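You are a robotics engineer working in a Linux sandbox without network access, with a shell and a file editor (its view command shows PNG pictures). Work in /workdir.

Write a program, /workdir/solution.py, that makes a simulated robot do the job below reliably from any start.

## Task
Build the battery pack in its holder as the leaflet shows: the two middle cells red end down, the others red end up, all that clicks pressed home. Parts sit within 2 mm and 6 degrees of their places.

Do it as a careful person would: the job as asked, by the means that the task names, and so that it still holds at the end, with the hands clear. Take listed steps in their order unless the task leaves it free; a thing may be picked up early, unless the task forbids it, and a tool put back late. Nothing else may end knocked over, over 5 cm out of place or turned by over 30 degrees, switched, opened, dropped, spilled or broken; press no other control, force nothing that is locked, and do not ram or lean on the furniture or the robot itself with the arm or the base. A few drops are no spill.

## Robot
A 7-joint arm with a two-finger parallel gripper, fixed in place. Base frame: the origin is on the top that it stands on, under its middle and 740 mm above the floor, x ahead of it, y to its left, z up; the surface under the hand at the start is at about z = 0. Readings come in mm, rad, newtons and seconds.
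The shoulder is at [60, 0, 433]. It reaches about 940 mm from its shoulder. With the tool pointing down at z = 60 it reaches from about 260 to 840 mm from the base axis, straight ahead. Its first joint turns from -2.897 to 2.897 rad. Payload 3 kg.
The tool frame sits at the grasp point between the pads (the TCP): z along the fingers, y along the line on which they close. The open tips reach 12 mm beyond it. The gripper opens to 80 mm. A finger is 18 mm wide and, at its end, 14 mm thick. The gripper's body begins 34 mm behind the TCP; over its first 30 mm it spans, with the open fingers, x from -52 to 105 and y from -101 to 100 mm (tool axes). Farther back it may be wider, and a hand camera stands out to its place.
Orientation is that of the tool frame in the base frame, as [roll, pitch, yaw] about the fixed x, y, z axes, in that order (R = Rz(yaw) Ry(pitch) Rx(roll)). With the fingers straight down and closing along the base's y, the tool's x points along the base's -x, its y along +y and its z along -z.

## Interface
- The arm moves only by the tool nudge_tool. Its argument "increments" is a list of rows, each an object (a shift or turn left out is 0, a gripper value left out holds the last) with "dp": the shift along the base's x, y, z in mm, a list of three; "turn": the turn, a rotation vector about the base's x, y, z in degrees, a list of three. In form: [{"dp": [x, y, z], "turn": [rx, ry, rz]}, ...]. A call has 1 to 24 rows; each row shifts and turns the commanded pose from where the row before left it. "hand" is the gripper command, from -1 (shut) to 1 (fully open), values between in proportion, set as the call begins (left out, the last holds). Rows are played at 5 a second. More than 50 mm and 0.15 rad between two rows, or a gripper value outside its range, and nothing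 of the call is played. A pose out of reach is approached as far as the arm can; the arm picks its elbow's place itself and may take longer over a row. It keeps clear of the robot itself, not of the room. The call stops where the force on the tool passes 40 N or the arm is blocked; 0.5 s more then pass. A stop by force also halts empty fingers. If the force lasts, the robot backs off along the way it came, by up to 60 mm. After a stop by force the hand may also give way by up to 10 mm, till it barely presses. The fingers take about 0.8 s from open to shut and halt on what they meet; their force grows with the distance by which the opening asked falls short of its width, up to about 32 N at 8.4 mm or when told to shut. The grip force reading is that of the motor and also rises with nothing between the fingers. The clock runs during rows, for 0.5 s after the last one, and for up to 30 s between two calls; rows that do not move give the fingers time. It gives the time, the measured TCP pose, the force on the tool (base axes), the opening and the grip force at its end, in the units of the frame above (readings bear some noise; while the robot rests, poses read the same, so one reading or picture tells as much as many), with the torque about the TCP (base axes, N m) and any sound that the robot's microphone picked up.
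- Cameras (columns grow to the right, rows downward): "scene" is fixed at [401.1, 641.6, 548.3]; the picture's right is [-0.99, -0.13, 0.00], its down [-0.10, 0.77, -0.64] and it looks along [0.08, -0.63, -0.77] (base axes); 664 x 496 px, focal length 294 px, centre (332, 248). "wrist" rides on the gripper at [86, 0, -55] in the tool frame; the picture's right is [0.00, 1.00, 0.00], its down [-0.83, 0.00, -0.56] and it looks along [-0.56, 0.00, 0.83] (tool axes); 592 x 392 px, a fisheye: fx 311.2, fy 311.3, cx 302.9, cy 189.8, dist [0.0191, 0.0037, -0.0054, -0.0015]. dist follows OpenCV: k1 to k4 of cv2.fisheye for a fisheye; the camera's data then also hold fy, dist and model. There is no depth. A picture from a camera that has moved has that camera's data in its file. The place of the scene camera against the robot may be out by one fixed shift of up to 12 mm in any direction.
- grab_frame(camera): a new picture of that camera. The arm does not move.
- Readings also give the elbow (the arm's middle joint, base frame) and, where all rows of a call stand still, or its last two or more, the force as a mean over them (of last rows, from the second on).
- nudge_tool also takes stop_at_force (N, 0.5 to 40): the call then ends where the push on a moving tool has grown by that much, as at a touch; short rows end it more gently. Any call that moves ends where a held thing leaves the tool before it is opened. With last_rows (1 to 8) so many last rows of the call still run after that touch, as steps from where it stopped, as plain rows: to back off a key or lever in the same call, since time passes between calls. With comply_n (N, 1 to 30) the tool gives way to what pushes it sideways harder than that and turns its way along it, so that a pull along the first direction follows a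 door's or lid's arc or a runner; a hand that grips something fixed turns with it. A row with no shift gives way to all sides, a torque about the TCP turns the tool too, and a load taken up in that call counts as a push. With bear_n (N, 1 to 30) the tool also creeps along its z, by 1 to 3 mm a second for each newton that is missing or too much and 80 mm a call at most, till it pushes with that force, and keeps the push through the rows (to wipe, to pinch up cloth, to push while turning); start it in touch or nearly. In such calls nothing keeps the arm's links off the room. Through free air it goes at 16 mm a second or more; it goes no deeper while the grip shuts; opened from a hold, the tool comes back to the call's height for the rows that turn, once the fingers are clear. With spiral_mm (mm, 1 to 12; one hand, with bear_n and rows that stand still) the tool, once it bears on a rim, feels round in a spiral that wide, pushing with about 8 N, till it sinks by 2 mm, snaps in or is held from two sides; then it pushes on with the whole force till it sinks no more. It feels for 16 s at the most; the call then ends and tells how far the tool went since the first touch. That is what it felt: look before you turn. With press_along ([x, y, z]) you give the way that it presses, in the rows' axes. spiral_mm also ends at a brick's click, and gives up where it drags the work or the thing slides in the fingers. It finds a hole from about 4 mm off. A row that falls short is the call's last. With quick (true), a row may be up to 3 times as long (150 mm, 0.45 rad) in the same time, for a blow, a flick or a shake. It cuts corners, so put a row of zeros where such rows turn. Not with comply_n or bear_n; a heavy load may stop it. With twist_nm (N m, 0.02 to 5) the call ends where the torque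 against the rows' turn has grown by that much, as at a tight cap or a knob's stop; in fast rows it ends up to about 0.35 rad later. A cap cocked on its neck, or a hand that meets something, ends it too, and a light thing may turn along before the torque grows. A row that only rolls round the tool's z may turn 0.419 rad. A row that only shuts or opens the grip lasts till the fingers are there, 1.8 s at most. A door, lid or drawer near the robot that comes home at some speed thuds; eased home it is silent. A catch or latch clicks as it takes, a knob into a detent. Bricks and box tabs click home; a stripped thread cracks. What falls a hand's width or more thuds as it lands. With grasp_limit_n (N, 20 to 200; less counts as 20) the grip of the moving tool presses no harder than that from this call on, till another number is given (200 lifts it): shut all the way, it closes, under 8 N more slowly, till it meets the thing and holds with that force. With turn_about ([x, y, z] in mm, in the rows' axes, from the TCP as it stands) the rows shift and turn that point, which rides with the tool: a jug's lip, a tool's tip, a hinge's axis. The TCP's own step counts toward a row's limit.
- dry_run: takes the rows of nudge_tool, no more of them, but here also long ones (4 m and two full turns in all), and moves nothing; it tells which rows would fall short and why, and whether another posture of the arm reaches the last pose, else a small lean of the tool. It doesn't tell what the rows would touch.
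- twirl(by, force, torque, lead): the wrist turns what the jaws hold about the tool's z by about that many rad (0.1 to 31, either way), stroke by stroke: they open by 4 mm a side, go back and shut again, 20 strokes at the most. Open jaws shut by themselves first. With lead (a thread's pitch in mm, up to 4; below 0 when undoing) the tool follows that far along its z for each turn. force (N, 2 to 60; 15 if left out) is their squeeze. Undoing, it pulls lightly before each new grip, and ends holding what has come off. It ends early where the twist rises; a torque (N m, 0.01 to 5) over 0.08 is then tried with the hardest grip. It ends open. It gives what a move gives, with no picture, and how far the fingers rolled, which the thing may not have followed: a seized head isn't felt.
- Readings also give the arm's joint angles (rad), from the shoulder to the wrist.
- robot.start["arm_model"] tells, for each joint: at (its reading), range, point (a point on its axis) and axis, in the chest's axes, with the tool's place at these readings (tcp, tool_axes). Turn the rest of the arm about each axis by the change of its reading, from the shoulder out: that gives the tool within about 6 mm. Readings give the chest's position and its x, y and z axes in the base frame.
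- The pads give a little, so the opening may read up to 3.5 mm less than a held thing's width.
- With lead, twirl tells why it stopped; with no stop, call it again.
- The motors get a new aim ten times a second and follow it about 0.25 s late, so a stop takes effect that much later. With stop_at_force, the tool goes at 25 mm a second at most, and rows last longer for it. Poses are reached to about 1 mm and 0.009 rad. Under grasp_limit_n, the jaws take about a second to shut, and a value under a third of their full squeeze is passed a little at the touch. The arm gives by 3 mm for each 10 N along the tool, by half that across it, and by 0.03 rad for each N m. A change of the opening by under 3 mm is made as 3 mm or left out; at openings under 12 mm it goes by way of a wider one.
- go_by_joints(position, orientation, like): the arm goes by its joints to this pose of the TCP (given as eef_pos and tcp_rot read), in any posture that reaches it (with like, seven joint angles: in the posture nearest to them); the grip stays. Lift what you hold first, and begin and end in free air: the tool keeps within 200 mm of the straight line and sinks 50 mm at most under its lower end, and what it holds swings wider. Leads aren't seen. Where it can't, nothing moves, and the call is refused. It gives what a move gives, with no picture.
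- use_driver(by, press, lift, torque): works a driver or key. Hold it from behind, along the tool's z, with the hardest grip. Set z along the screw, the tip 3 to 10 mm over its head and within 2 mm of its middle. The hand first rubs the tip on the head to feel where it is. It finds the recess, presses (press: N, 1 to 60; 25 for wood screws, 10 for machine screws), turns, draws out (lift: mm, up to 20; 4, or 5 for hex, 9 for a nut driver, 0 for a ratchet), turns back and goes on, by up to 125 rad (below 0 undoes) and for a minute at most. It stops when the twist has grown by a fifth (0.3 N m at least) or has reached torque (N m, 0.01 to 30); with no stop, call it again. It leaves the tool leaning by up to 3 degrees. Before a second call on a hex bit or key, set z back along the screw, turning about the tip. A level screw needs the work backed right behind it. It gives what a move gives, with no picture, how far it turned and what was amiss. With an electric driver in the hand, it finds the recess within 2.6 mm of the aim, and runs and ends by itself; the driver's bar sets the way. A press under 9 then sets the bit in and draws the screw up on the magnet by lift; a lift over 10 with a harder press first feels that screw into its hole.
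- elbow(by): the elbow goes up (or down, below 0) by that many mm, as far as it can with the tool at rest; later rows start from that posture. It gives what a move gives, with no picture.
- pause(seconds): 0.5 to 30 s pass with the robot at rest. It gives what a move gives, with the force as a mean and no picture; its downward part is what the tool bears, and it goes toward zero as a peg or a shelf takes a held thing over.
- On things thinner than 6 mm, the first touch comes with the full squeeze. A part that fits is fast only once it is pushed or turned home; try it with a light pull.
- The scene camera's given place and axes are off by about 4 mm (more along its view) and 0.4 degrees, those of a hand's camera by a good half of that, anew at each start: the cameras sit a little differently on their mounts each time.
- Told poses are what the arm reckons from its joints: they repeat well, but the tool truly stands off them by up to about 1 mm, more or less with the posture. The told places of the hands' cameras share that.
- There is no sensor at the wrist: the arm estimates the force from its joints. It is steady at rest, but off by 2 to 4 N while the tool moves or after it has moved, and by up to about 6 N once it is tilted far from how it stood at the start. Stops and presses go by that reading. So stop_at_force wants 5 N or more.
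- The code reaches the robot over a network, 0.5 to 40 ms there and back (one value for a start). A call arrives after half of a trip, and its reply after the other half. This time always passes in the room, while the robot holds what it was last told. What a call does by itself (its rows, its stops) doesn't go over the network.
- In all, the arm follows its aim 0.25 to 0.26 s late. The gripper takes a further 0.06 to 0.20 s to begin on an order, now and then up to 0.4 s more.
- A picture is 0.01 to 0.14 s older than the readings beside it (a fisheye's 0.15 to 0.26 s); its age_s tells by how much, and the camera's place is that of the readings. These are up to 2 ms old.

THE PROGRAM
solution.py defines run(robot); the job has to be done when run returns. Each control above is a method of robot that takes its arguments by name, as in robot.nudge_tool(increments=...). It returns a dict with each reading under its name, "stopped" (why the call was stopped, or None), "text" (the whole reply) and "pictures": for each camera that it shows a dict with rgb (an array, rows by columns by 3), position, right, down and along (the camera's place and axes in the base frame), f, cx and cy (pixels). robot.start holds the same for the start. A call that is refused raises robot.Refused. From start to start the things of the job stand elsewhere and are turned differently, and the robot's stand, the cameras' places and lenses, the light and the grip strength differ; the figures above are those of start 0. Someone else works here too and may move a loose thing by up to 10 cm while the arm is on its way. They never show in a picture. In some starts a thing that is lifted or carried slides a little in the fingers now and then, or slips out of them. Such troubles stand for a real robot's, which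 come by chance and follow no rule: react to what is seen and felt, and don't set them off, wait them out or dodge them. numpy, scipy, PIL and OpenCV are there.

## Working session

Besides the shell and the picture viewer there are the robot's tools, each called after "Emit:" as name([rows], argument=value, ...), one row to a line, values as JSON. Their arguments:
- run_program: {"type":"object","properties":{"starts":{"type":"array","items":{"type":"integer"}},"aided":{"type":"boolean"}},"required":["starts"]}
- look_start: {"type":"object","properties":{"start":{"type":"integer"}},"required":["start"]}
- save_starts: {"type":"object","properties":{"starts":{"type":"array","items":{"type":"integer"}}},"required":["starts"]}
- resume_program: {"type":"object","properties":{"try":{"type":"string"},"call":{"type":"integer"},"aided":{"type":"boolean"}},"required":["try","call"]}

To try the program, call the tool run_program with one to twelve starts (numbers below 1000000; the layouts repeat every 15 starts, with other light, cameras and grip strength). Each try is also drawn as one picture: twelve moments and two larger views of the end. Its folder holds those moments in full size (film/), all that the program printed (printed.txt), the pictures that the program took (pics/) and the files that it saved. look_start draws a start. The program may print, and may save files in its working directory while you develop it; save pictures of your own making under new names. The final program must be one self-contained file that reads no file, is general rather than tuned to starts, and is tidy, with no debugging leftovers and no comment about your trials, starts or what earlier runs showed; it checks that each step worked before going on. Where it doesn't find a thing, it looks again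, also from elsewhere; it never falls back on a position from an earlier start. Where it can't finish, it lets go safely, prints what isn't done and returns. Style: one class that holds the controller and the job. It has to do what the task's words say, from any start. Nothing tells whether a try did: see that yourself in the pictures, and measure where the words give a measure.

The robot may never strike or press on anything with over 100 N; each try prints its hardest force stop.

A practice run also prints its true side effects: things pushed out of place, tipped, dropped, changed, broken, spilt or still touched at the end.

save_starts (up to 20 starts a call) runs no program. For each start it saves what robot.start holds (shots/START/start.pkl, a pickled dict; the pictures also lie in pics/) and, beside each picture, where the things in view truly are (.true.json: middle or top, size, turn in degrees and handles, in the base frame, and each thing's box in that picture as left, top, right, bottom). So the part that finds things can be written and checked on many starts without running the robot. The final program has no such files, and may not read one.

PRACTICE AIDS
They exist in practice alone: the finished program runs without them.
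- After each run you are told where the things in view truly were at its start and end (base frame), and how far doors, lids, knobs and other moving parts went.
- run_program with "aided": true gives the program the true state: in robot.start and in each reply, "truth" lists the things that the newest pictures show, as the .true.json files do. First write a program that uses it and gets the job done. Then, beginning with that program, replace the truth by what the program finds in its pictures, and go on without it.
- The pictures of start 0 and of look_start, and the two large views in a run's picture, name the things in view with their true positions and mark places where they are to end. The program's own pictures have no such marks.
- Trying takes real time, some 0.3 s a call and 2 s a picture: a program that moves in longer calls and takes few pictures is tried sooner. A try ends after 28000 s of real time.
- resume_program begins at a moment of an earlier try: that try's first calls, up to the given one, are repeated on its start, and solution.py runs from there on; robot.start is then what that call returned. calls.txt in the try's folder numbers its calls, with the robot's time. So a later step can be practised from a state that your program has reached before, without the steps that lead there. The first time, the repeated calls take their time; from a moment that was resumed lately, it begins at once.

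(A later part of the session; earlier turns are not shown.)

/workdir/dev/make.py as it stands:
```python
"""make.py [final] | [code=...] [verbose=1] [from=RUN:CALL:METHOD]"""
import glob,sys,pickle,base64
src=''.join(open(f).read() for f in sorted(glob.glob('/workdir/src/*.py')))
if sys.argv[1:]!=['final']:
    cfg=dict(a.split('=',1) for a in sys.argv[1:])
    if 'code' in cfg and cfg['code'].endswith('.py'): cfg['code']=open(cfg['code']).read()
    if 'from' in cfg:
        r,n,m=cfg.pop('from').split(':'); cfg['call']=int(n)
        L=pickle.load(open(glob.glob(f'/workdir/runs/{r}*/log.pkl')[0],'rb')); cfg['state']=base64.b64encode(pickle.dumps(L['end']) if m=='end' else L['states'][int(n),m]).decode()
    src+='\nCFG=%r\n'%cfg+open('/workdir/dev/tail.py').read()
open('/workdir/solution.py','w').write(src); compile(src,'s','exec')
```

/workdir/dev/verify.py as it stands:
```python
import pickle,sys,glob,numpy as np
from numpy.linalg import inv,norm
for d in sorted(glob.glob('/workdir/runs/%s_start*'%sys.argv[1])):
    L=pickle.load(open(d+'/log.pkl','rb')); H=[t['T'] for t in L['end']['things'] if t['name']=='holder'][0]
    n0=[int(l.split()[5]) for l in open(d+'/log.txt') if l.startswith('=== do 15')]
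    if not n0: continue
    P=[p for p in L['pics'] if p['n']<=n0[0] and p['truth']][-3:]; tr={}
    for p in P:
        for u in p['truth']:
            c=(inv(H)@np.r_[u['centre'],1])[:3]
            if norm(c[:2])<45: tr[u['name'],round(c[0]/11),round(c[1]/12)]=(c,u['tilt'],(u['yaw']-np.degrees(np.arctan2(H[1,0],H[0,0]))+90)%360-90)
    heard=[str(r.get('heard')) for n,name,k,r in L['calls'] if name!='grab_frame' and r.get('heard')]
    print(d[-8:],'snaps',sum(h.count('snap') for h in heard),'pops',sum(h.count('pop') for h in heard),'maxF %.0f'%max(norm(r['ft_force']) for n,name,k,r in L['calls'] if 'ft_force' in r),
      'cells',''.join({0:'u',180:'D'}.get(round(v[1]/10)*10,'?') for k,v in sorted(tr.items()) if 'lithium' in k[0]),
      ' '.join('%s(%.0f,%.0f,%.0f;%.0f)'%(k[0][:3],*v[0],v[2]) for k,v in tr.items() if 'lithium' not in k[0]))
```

Emit:
run_program(starts=[144,145,146,147,148,149,150,151,152,153,154,155], aided=true)

```text
start 144: the program ran to its end; ended at 2031 s after 1394 calls; force stops 0; side effects: none; picture: runs/041_start144/film.png
truly, at the start (base frame, mm): pack foot middle [442.0, 72.0, 6.0], turned -66.0 degrees; lower cell spacer middle [372.0, -34.0, 10.0], turned 16.0 degrees; lithium cell middle [695.0, -423.0, 33.0], turned -12.0 degrees; lithium cell middle [585.0, -573.0, 33.0], turned -150.0 degrees; lithium cell middle [594.0, -293.0, 33.0], turned -153.0 degrees; lithium cell middle [480.0, -396.0, 33.0], turned -74.0 degrees; lithium cell middle [511.0, -144.0, 33.0], turned 24.0 degrees; lithium cell middle [433.0, -319.0, 33.0], turned 35.0 degrees; upper cell spacer middle [284.0, 108.0, 7.0], turned -45.0 degrees; wide bus plate middle [247.0, -65.0, 8.0], turned 26.0 degrees; narrow bus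 plate middle [182.0, -34.0, 8.0], turned 142.0 degrees; insulating plate middle [774.0, -280.0, 18.0], turned 127.0 degrees; protection board middle [589.0, -153.0, 5.0], turned -54.0 degrees; red fuse middle [517.0, -264.0, 13.0], turned -89.0 degrees; charge indicator middle [381.0, -249.0, 7.0], turned -163.0 degrees; pack sleeve middle [317.0, -153.0, 28.0], turned -113.0 degrees
truly, at the end (base frame, mm): pack foot middle [527.0, -251.0, 15.0], turned -45.0 degrees; pack sleeve middle [527.0, -251.0, 58.0], turned -44.0 degrees; pack lid middle [527.0, -251.0, 106.0], turned 136.0 degrees; dust cap middle [527.0, -251.0, 122.0], turned 114.0 degrees; cell board middle [626.0, -436.0, 8.0], turned 133.0 degrees; parts board middle [738.0, -233.0, 8.0], turned 127.0 degrees; leaflet middle [307.0, -433.0, 133.0], turned 140.0 degrees
The pack is built. | END MB 329 calls 1394 real 2814 wait 1632 sim 2031

start 145: the program ran to its end; ended at 1467 s after 1040 calls; force stops 0; side effects: none; picture: runs/041_start145/film.png
truly, at the start (base frame, mm): pack foot middle [334.0, -330.0, 6.0], turned -136.0 degrees; lower cell spacer middle [579.0, -423.0, 10.0], turned -23.0 degrees; lithium cell middle [296.0, -105.0, 37.0], turned -4.0 degrees; lithium cell middle [372.0, 55.0, 33.0], turned 130.0 degrees; lithium cell middle [336.0, -132.0, 37.0], turned -68.0 degrees; lithium cell middle [365.0, -89.0, 37.0], turned -58.0 degrees; lithium cell middle [225.0, -309.0, 33.0], turned -139.0 degrees; lithium cell middle [558.0, -267.0, 33.0], turned 128.0 degrees; upper cell spacer middle [451.0, -512.0, 7.0], turned 45.0 degrees; wide bus plate middle [466.0, -175.0, 8.0], turned 28.0 degrees; narrow bus plate middle [599.0, -334.0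, 8.0], turned 48.0 degrees; insulating plate middle [154.0, -138.0, 18.0], turned -43.0 degrees; protection board middle [330.0, -414.0, 5.0], turned -19.0 degrees; red fuse middle [383.0, -10.0, 3.0], turned 73.0 degrees; charge indicator middle [491.0, -407.0, 7.0], turned -128.0 degrees; pack sleeve middle [721.0, -378.0, 28.0], turned -141.0 degrees
truly, at the end (base frame, mm): pack foot middle [428.0, -279.0, 15.0], turned 135.0 degrees; pack sleeve middle [428.0, -279.0, 58.0], turned 136.0 degrees; pack lid middle [428.0, -279.0, 106.0], turned 135.0 degrees; dust cap middle [428.0, -279.0, 122.0], turned -69.0 degrees; cell board middle [350.0, -110.0, 8.0], turned -34.0 degrees; parts board middle [197.0, -178.0, 8.0], turned -43.0 degrees; leaflet middle [705.0, -81.0, 133.0], turned -37.0 degrees
The pack is built. | END MB 250 calls 1040 real 2304 wait 1483 sim 1467

start 146: the program ran to its end; ended at 1659 s after 1148 calls; force stops 0; side effects: none; picture: runs/041_start146/film.png
truly, at the start (base frame, mm): pack foot middle [281.0, -85.0, 6.0], turned -140.0 degrees; lower cell spacer middle [533.0, -90.0, 10.0], turned 167.0 degrees; lithium cell middle [712.0, -505.0, 33.0], turned 4.0 degrees; lithium cell middle [622.0, -565.0, 33.0], turned 26.0 degrees; lithium cell middle [540.0, -334.0, 33.0], turned -151.0 degrees; lithium cell middle [450.0, -413.0, 33.0], turned 85.0 degrees; lithium cell middle [620.0, -238.0, 33.0], turned 8.0 degrees; lithium cell middle [363.0, -360.0, 33.0], turned 44.0 degrees; upper cell spacer middle [249.0, 150.0, 7.0], turned 132.0 degrees; wide bus plate middle [342.0, -186.0, 8.0], turned 12.0 degrees; narrow bus plate middle [697.0, -225.0, 8.0], turned 141.0 degrees; insulating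 plate middle [758.0, -423.0, 18.0], turned 136.0 degrees; protection board middle [431.0, -124.0, 5.0], turned 120.0 degrees; red fuse middle [492.0, -324.0, 3.0], turned -62.0 degrees; charge indicator middle [644.0, -132.0, 7.0], turned 103.0 degrees; pack sleeve middle [206.0, -171.0, 28.0], turned 94.0 degrees
truly, at the end (base frame, mm): pack foot middle [527.0, -251.0, 15.0], turned 135.0 degrees; pack sleeve middle [527.0, -251.0, 58.0], turned -46.0 degrees; pack lid middle [527.0, -251.0, 106.0], turned 134.0 degrees; dust cap middle [527.0, -251.0, 122.0], turned 39.0 degrees; cell board middle [619.0, -435.0, 8.0], turned 135.0 degrees; parts board middle [715.0, -382.0, 8.0], turned 136.0 degrees; leaflet middle [232.0, -440.0, 133.0], turned 134.0 degrees
The pack is built. | END MB 255 calls 1148 real 2568 wait 1532 sim 1659

start 147: the program ran to its end; ended at 1689 s after 1205 calls; force stops 0; side effects: none; picture: runs/041_start147/film.png
truly, at the start (base frame, mm): pack foot middle [339.0, -22.0, 6.0], turned 49.0 degrees; lower cell spacer middle [615.0, -124.0, 10.0], turned -129.0 degrees; lithium cell middle [631.0, -566.0, 33.0], turned -160.0 degrees; lithium cell middle [698.0, -527.0, 33.0], turned 34.0 degrees; lithium cell middle [645.0, -249.0, 33.0], turned 50.0 degrees; lithium cell middle [531.0, -367.0, 33.0], turned 104.0 degrees; lithium cell middle [647.0, -192.0, 33.0], turned 166.0 degrees; lithium cell middle [490.0, -399.0, 33.0], turned 27.0 degrees; upper cell spacer middle [271.0, 99.0, 7.0], turned -54.0 degrees; wide bus plate middle [209.0, -97.0, 8.0], turned 89.0 degrees; narrow bus plate middle [442.0, -102.0, 8.0], turned -137.0 degrees; insulating plate middle [762.0, -414.0, 18.0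], turned 136.0 degrees; protection board middle [567.0, -286.0, 19.0], turned -26.0 degrees; red fuse middle [761.0, -251.0, 3.0], turned -44.0 degrees; charge indicator middle [552.0, -160.0, 7.0], turned -103.0 degrees; pack sleeve middle [494.0, -41.0, 28.0], turned 147.0 degrees
truly, at the end (base frame, mm): pack foot middle [527.0, -251.0, 15.0], turned -45.0 degrees; pack sleeve middle [527.0, -251.0, 58.0], turned 135.0 degrees; pack lid middle [527.0, -251.0, 106.0], turned 135.0 degrees; dust cap middle [527.0, -251.0, 122.0], turned -153.0 degrees; cell board middle [619.0, -435.0, 8.0], turned 135.0 degrees; parts board middle [720.0, -372.0, 8.0], turned 136.0 degrees; leaflet middle [312.0, -511.0, 133.0], turned 151.0 degrees
The pack is built. | END MB 274 calls 1205 real 2375 wait 1386 sim 1689

start 148: the program ran to its end; ended at 1824 s after 1285 calls; force stops 0; side effects: none; picture: runs/041_start148/film.png
truly, at the start (base frame, mm): pack foot middle [651.0, -582.0, 6.0], turned -151.0 degrees; lower cell spacer middle [546.0, -628.0, 10.0], turned -138.0 degrees; lithium cell middle [270.0, -122.0, 33.0], turned 81.0 degrees; lithium cell middle [335.0, 72.0, 33.0], turned 30.0 degrees; lithium cell middle [318.0, -114.0, 37.0], turned -79.0 degrees; lithium cell middle [381.0, -23.0, 33.0], turned -35.0 degrees; lithium cell middle [349.0, -439.0, 33.0], turned -127.0 degrees; lithium cell middle [491.0, -228.0, 33.0], turned -3.0 degrees; upper cell spacer middle [474.0, -424.0, 7.0], turned -122.0 degrees; wide bus plate middle [401.0, -386.0, 8.0], turned -95.0 degrees; narrow bus plate middle [711.0, -301.0, 8.0], turned 4.0 degrees; insulating plate middle [216.0, -172.0, 18.0], turned -58.0 degrees;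 protection board middle [517.0, -298.0, 10.0], turned 67.0 degrees; red fuse middle [333.0, -284.0, 6.0], turned 5.0 degrees; charge indicator middle [475.0, -117.0, 7.0], turned 147.0 degrees; pack sleeve middle [659.0, -429.0, 28.0], turned 152.0 degrees
truly, at the end (base frame, mm): pack foot middle [428.0, -279.0, 15.0], turned 135.0 degrees; pack sleeve middle [428.0, -279.0, 58.0], turned -44.0 degrees; pack lid middle [428.0, -279.0, 106.0], turned 135.0 degrees; dust cap middle [428.0, -279.0, 122.0], turned -107.0 degrees; parts board middle [247.0, -222.0, 8.0], turned -58.0 degrees; cell board middle [336.0, -95.0, 8.0], turned -45.0 degrees; leaflet middle [695.0, -88.0, 133.0], turned -46.0 degrees
The pack is built. | END MB 256 calls 1285 real 2619 wait 1660 sim 1824

start 149: the program ran to its end; ended at 1552 s after 1102 calls; force stops 0; side effects: none; picture: runs/041_start149/film.png
truly, at the start (base frame, mm): pack foot middle [257.0, 150.0, 6.0], turned 177.0 degrees; lower cell spacer middle [373.0, 181.0, 10.0], turned -134.0 degrees; lithium cell middle [867.0, 135.0, 33.0], turned -170.0 degrees; lithium cell middle [827.0, 26.0, 33.0], turned -145.0 degrees; lithium cell middle [734.0, 153.0, 37.0], turned 151.0 degrees; lithium cell middle [772.0, 9.0, 33.0], turned 162.0 degrees; lithium cell middle [613.0, 126.0, 33.0], turned 125.0 degrees; lithium cell middle [681.0, 28.0, 33.0], turned -82.0 degrees; upper cell spacer middle [391.0, 314.0, 7.0], turned -78.0 degrees; wide bus plate middle [457.0, 208.0, 8.0], turned 81.0 degrees; narrow bus plate middle [490.0, 72.0, 8.0], turned -24.0 degrees; insulating plate middle [839.0, 257.0, 18.0], turned 175.0 degrees; protection board middle [595.0, 59.0, 5.0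], turned 164.0 degrees; red fuse middle [584.0, 294.0, 3.0], turned 168.0 degrees; charge indicator middle [700.0, 370.0, 7.0], turned 158.0 degrees; pack sleeve middle [284.0, 47.0, 28.0], turned -108.0 degrees
truly, at the end (base frame, mm): pack foot middle [550.0, 195.0, 15.0], turned 0.0 degrees; pack sleeve middle [550.0, 195.0, 58.0], turned 180.0 degrees; pack lid middle [550.0, 195.0, 106.0], turned 0.0 degrees; dust cap middle [550.0, 195.0, 122.0], turned 153.0 degrees; cell board middle [736.0, 128.0, 8.0], turned -175.0 degrees; parts board middle [781.0, 262.0, 8.0], turned 175.0 degrees; leaflet middle [562.0, -133.0, 133.0], turned -175.0 degrees
The pack is built. | END MB 274 calls 1102 real 2354 wait 1355 sim 1552

start 150: the program ran to its end; ended at 1598 s after 1135 calls; force stops 0; side effects: none; picture: runs/041_start150/film.png
truly, at the start (base frame, mm): pack foot middle [352.0, 339.0, 6.0], turned -97.0 degrees; lower cell spacer middle [408.0, 38.0, 10.0], turned 15.0 degrees; lithium cell middle [862.0, 174.0, 33.0], turned -168.0 degrees; lithium cell middle [786.0, -3.0, 33.0], turned 28.0 degrees; lithium cell middle [777.0, 173.0, 37.0], turned 146.0 degrees; lithium cell middle [615.0, 65.0, 33.0], turned 169.0 degrees; lithium cell middle [432.0, 339.0, 33.0], turned 39.0 degrees; lithium cell middle [747.0, 43.0, 33.0], turned -130.0 degrees; upper cell spacer middle [131.0, 317.0, 7.0], turned -93.0 degrees; wide bus plate middle [573.0, 369.0, 8.0], turned -78.0 degrees; narrow bus plate middle [488.0, 106.0, 8.0], turned 104.0 degrees; insulating plate middle [814.0, 277.0, 18.0], turned 174.0 degrees; protection board middle [472.0, 197.0, 14.0], turned 32.0 degrees; red fuse middle [566.0, 278.0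, 3.0], turned 165.0 degrees; charge indicator middle [704.0, 35.0, 7.0], turned -36.0 degrees; pack sleeve middle [225.0, 161.0, 28.0], turned 151.0 degrees
truly, at the end (base frame, mm): pack foot middle [550.0, 195.0, 15.0], turned -180.0 degrees; pack sleeve middle [550.0, 195.0, 58.0], turned -180.0 degrees; pack lid middle [550.0, 195.0, 106.0], turned -180.0 degrees; dust cap middle [550.0, 195.0, 122.0], turned 33.0 degrees; parts board middle [755.0, 283.0, 8.0], turned 174.0 degrees; cell board middle [776.0, 147.0, 8.0], turned 180.0 degrees; leaflet middle [492.0, -153.0, 133.0], turned -174.0 degrees
The pack is built. | END MB 301 calls 1135 real 2418 wait 1482 sim 1598

start 151: the program ran to its end; ended at 1707 s after 1186 calls; force stops 0; side effects: none; picture: runs/041_start151/film.png
truly, at the start (base frame, mm): pack foot middle [628.0, -116.0, 6.0], turned 77.0 degrees; lower cell spacer middle [725.0, 196.0, 10.0], turned 10.0 degrees; lithium cell middle [236.0, 83.0, 37.0], turned 47.0 degrees; lithium cell middle [271.0, 254.0, 33.0], turned 156.0 degrees; lithium cell middle [282.0, 97.0, 37.0], turned -17.0 degrees; lithium cell middle [267.0, 146.0, 37.0], turned -7.0 degrees; lithium cell middle [423.0, -80.0, 33.0], turned -41.0 degrees; lithium cell middle [467.0, 173.0, 33.0], turned 16.0 degrees; wide bus plate middle [512.0, -116.0, 8.0], turned -157.0 degrees; insulating plate middle [225.0, -3.0, 18.0], turned -1.0 degrees; protection board middle [468.0, 59.0, 21.0], turned 170.0 degrees; red fuse middle [587.0, -13.0, 3.0], turned -18.0 degrees; charge indicator middle [393.0, 267.0, 7.0], turned 112.0 degrees; pack sleeve middle [567.0, 174.0, 28.0], turned -39.0 degrees; pack lid middle [682.0,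 79.0, 16.0], turned 118.0 degrees; dust cap middle [424.0, 136.0, 6.0], turned 40.0 degrees
truly, at the end (base frame, mm): pack foot middle [500.0, 55.0, 15.0], turned 0.0 degrees; pack sleeve middle [500.0, 55.0, 58.0], turned 0.0 degrees; pack lid middle [500.0, 55.0, 106.0], turned 0.0 degrees; dust cap middle [500.0, 55.0, 122.0], turned 41.0 degrees; parts board middle [284.0, -5.0, 8.0], turned -1.0 degrees; cell board middle [274.0, 122.0, 8.0], turned 17.0 degrees; leaflet middle [503.0, 402.0, 133.0], turned 1.0 degrees
The pack is built. | END MB 277 calls 1186 real 2428 wait 1410 sim 1707

start 152: the program ran to its end; ended at 1892 s after 1282 calls; force stops 0; side effects: none; picture: runs/041_start152/film.png
truly, at the start (base frame, mm): pack foot middle [475.0, -2.0, 6.0], turned 173.0 degrees; lower cell spacer middle [212.0, -45.0, 10.0], turned 36.0 degrees; lithium cell middle [905.0, -95.0, 33.0], turned -93.0 degrees; lithium cell middle [802.0, -188.0, 37.0], turned -167.0 degrees; lithium cell middle [755.0, -136.0, 37.0], turned 145.0 degrees; lithium cell middle [753.0, -300.0, 33.0], turned 80.0 degrees; lithium cell middle [643.0, -119.0, 33.0], turned -35.0 degrees; lithium cell middle [546.0, -284.0, 33.0], turned 165.0 degrees; upper cell spacer middle [95.0, -221.0, 7.0], turned -82.0 degrees; wide bus plate middle [694.0, -283.0, 8.0], turned -175.0 degrees; narrow bus plate middle [203.0, -282.0, 8.0], turned 156.0 degrees; insulating plate middle [811.0, -47.0, 18.0], turned 168.0 degrees; protection board middle [855.0, -249.0, 5.0], turned 72.0 degrees; red fuse middle [597.0, -212.0, 3.0], turned 159.0 degrees; charge indicator middle [406.0, -100.0, 7.0], turned 53.0 degrees; pack sleeve middle [349.0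, 36.0, 28.0], turned -126.0 degrees
truly, at the end (base frame, mm): pack foot middle [550.0, -104.0, 15.0], turned 0.0 degrees; pack sleeve middle [550.0, -104.0, 58.0], turned -1.0 degrees; pack lid middle [550.0, -104.0, 106.0], turned 179.0 degrees; dust cap middle [550.0, -104.0, 122.0], turned -31.0 degrees; cell board middle [754.0, -162.0, 8.0], turned 179.0 degrees; parts board middle [754.0, -35.0, 8.0], turned 168.0 degrees; leaflet middle [524.0, -443.0, 133.0], turned -178.0 degrees
The pack is built. | END MB 277 calls 1282 real 2640 wait 1508 sim 1892

start 153: the program ran to its end; ended at 1591 s after 1105 calls; force stops 0; side effects: none; picture: runs/041_start153/film.png
truly, at the start (base frame, mm): pack foot middle [430.0, 286.0, 6.0], turned 76.0 degrees; lower cell spacer middle [323.0, 362.0, 10.0], turned -170.0 degrees; lithium cell middle [885.0, 100.0, 33.0], turned -148.0 degrees; lithium cell middle [676.0, -32.0, 33.0], turned -98.0 degrees; lithium cell middle [659.0, 151.0, 33.0], turned 43.0 degrees; lithium cell middle [745.0, 104.0, 37.0], turned 156.0 degrees; lithium cell middle [566.0, 87.0, 33.0], turned 50.0 degrees; lithium cell middle [609.0, 68.0, 33.0], turned -77.0 degrees; upper cell spacer middle [175.0, 334.0, 7.0], turned 15.0 degrees; wide bus plate middle [572.0, 342.0, 8.0], turned -149.0 degrees; narrow bus plate middle [317.0, 207.0, 8.0], turned -70.0 degrees; insulating plate middle [812.0, 287.0, 18.0], turned -168.0 degrees; protection board middle [414.0, 287.0, 15.0], turned -148.0 degrees; red fuse middle [454.0, 68.0, 14.0], turned -54.0 degrees; charge indicator middle [569.0, 42.0, 7.0], turned 65.0 degrees; pack sleeve middle [231.0, 36.0, 28.0], turned -98.0 degrees
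truly, at the end (base frame, mm): pack foot middle [550.0, 195.0, 15.0], turned 180.0 degrees; pack sleeve middle [550.0, 195.0, 58.0], turned 180.0 degrees; pack lid middle [550.0, 195.0, 106.0], turned 0.0 degrees; dust cap middle [550.0, 195.0, 122.0], turned 141.0 degrees; cell board middle [745.0, 130.0, 8.0], turned 180.0 degrees; parts board middle [754.0, 275.0, 8.0], turned -168.0 degrees; leaflet middle [419.0, -126.0, 133.0], turned 180.0 degrees
The pack is built. | END MB 256 calls 1105 real 2332 wait 1373 sim 1591

start 154: the program ran to its end; ended at 1504 s after 1065 calls; force stops 0; side effects: none; picture: runs/041_start154/film.png
truly, at the start (base frame, mm): pack foot middle [434.0, 328.0, 6.0], turned -145.0 degrees; lower cell spacer middle [567.0, 360.0, 10.0], turned -24.0 degrees; lithium cell middle [830.0, 144.0, 37.0], turned -168.0 degrees; lithium cell middle [688.0, 36.0, 33.0], turned -83.0 degrees; lithium cell middle [785.0, 158.0, 37.0], turned 129.0 degrees; lithium cell middle [602.0, 28.0, 33.0], turned -172.0 degrees; lithium cell middle [454.0, 215.0, 33.0], turned 156.0 degrees; lithium cell middle [645.0, 81.0, 33.0], turned -94.0 degrees; upper cell spacer middle [165.0, 329.0, 7.0], turned 25.0 degrees; wide bus plate middle [376.0, 193.0, 8.0], turned 158.0 degrees; narrow bus plate middle [290.0, 39.0, 8.0], turned -31.0 degrees; insulating plate middle [811.0, 289.0, 18.0], turned 153.0 degrees; protection board middle [550.0, 99.0, 5.0], turned -72.0 degrees; red fuse middle [543.0, 288.0, 3.0], turned -36.0 degrees; charge indicator middle [594.0, 265.0, 7.0], turned 118.0 degrees; pack sleeve middle [282.0, 297.0, 28.0], turned 115.0 degrees
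truly, at the end (base frame, mm): pack foot middle [550.0, 195.0, 15.0], turned 180.0 degrees; pack sleeve middle [550.0, 195.0, 58.0], turned 0.0 degrees; pack lid middle [550.0, 195.0, 106.0], turned -180.0 degrees; dust cap middle [550.0, 195.0, 122.0], turned 104.0 degrees; cell board middle [777.0, 133.0, 8.0], turned 163.0 degrees; leaflet middle [557.0, -108.0, 133.0], turned 179.0 degrees; parts board middle [758.0, 316.0, 8.0], turned 153.0 degrees
The pack is built. | END MB 274 calls 1065 real 2222 wait 1292 sim 1504

start 155: the program ran to its end; ended at 1779 s after 1247 calls; force stops 0; side effects: none; picture: runs/041_start155/film.png
truly, at the start (base frame, mm): pack foot middle [680.0, -171.0, 6.0], turned 169.0 degrees; lower cell spacer middle [413.0, -155.0, 10.0], turned -54.0 degrees; lithium cell middle [761.0, -466.0, 33.0], turned -99.0 degrees; lithium cell middle [499.0, -453.0, 33.0], turned -106.0 degrees; lithium cell middle [647.0, -313.0, 33.0], turned 130.0 degrees; lithium cell middle [549.0, -530.0, 33.0], turned -129.0 degrees; lithium cell middle [581.0, -196.0, 33.0], turned 107.0 degrees; lithium cell middle [383.0, -267.0, 33.0], turned -73.0 degrees; upper cell spacer middle [283.0, 95.0, 7.0], turned 139.0 degrees; wide bus plate middle [231.0, -140.0, 8.0], turned -46.0 degrees; narrow bus plate middle [539.0, -88.0, 8.0], turned 18.0 degrees; insulating plate middle [815.0, -352.0, 18.0], turned 135.0 degrees; protection board middle [464.0, -357.0, 5.0], turned 16.0 degrees; red fuse middle [468.0, -226.0, 13.0], turned 113.0 degrees; charge indicator middle [658.0, -553.0, 7.0], turned 179.0 degrees; pack sleeve middle [272.0, -58.0, 28.0], turned 155.0 degrees
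truly, at the end (base frame, mm): pack foot middle [527.0, -251.0, 15.0], turned -45.0 degrees; pack sleeve middle [527.0, -251.0, 58.0], turned -46.0 degrees; pack lid middle [527.0, -251.0, 106.0], turned -46.0 degrees; dust cap middle [527.0, -251.0, 122.0], turned 89.0 degrees; cell board middle [619.0, -435.0, 8.0], turned 135.0 degrees; parts board middle [774.0, -310.0, 8.0], turned 135.0 degrees; leaflet middle [261.0, -459.0, 133.0], turned 130.0 degrees
The pack is built. | END MB 312 calls 1247 real 2621 wait 1538 sim 1778
```

```bash
cd /workdir && timeout 200 python dev/verify.py 041 2>&1 | cut -c1-220; for d in runs/041_*; do echo "$d: $(grep -h '!! do\|!! uncover\|VALUE\|REFUSED\|pop' $d/log.txt | sed 's/  !! do //' | cut -c1-60 | sort | uniq -c | tr -s ' ' | tr '\n' ';')"; done
```

```text
start144 snaps 5 pops 0 maxF 22 cells uuDDuu pac(-0,0,14;180) low(-0,0,25;180) upp(-0,0,78;1) wid(-12,0,90;181) nar(21,0,90;181) ins(-2,0,86;-0) pro(-2,0,93;-0) red(-26,0,101;-0) cha(4,0,98;-0)
start145 snaps 5 pops 0 maxF 22 cells uuDDuu pac(-0,-1,15;180) low(-1,0,26;-0) upp(0,-1,79;-0) wid(-11,-1,91;-0) nar(21,-1,91;-0) ins(-1,-1,87;-0) pro(-1,-1,94;-0) red(-25,-1,102;-0) cha(5,-1,99;1)
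start146 snaps 5 pops 0 maxF 22 cells uuDDuu pac(0,-0,14;-0) low(1,-1,25;-0) upp(0,-0,78;-1) wid(-10,-1,90;179) nar(21,-0,90;-1) ins(0,-0,86;-0) pro(-1,-1,93;-0) red(-25,-1,101;180) cha(6,-0,108;-0) cha(4,-0,98;-0)
start147 snaps 5 pops 0 maxF 24 cells uuDDuu pac(0,-0,14;180) low(0,-0,25;-0) upp(0,-0,78;-0) wid(-11,-0,90;-0) nar(21,-0,90;-0) ins(-1,-0,86;-0) pro(-1,-0,93;-0) red(-25,-0,101;180) cha(4,-0,98;180)
start148 snaps 5 pops 0 maxF 23 cells uuDDuu pac(0,0,15;180) low(0,0,26;-0) upp(2,0,79;1) wid(-9,1,91;1) nar(24,1,91;1) ins(1,1,87;1) pro(2,1,94;-0) red(-22,1,102;181) cha(8,1,99;180)
start149 snaps 5 pops 0 maxF 21 cells uuDDuu pac(-0,0,15;180) low(-0,0,26;-0) upp(-0,-1,79;-0) wid(-12,-1,91;180) nar(21,-1,91;-0) ins(-1,0,87;-0) pro(-1,-1,94;-0) red(-25,-2,102;180) cha(4,-1,99;-0)
start150 snaps 5 pops 0 maxF 21 cells uuDDuu pac(0,1,15;0) low(-1,1,26;180) upp(-1,1,79;0) wid(-12,-0,91;180) nar(20,-0,91;180) ins(-2,-0,87;0) pro(-2,-0,94;0) red(-26,-1,102;180) cha(4,-0,99;179)
start151 snaps 5 pops 0 maxF 15 cells uuDDuu pac(-0,1,15;0) low(-0,2,26;0) upp(-0,2,79;0) wid(-11,2,91;180) ins(-0,1,87;0) pro(-0,2,94;0) red(-24,1,103;-1) cha(5,2,99;0) nar(22,2,91;0)
start152 snaps 5 pops 0 maxF 17 cells uuDDuu pac(-0,0,15;180) low(-0,-1,26;-0) upp(-0,0,79;-0) wid(-11,-1,91;-0) nar(21,0,91;-0) ins(-1,0,87;-0) pro(-1,0,94;-0) red(-25,0,102;180) cha(5,-1,99;180)
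start153 snaps 5 pops 0 maxF 16 cells uuDDuu pac(0,0,15;0) low(0,-1,26;180) upp(0,-1,79;0) wid(-11,-1,91;0) nar(21,-1,91;0) ins(-1,-1,87;0) pro(-1,-1,94;0) red(-25,-2,102;181) cha(5,-1,99;180)
start154 snaps 5 pops 0 maxF 22 cells uuDDuu pac(1,0,16;-0) low(1,0,27;180) upp(1,-0,80;-0) wid(-10,-0,92;-0) nar(22,-0,92;180) ins(1,-0,88;-0) pro(-0,-1,95;-0) red(-24,-1,103;180) cha(5,-0,110;180) cha(6,-1,100;180)
start155 snaps 5 pops 0 maxF 21 cells uuDDuu pac(-0,0,15;180) low(-0,0,26;0) upp(-0,0,79;0) wid(-12,0,91;180) nar(21,0,91;180) ins(-2,0,87;0) pro(-2,0,94;0) red(-26,0,102;180) cha(4,0,99;0)
runs/041_start144:  2 the cell slipped out of the fingers; 1 the foot slipped out of the fingers; 2 the sleeve slipped out of the fingers;
runs/041_start145:  1 629 go_by_joints REFUSED it found no way there; nothin;
runs/041_start146:  1 the sleeve slipped out of the fingers;
runs/041_start147:  1 the cell is no longer where it was; 1 the cell slipped out of the fingers;
runs/041_start148:  3 the cell slipped out of the fingers; 1 the cell would not go in;
runs/041_start149: 
runs/041_start150:  1 the board slipped out of the fingers; 2 the cell slipped out of the fingers;
runs/041_start151: 
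runs/041_start152:  1 the sleeve slipped out of the fingers; 1 the upper spacer slipped out of the fingers;
runs/041_start153: 
runs/041_start154: 
runs/041_start155: 
```

```bash
cd /workdir && python dev/make.py final && python -m py_compile solution.py && wc solution.py && grep -n "open(\|truth\|pickle\|TODO\|debug" solution.py | head -20
```

```text
 1644 12064 92478 solution.py
```

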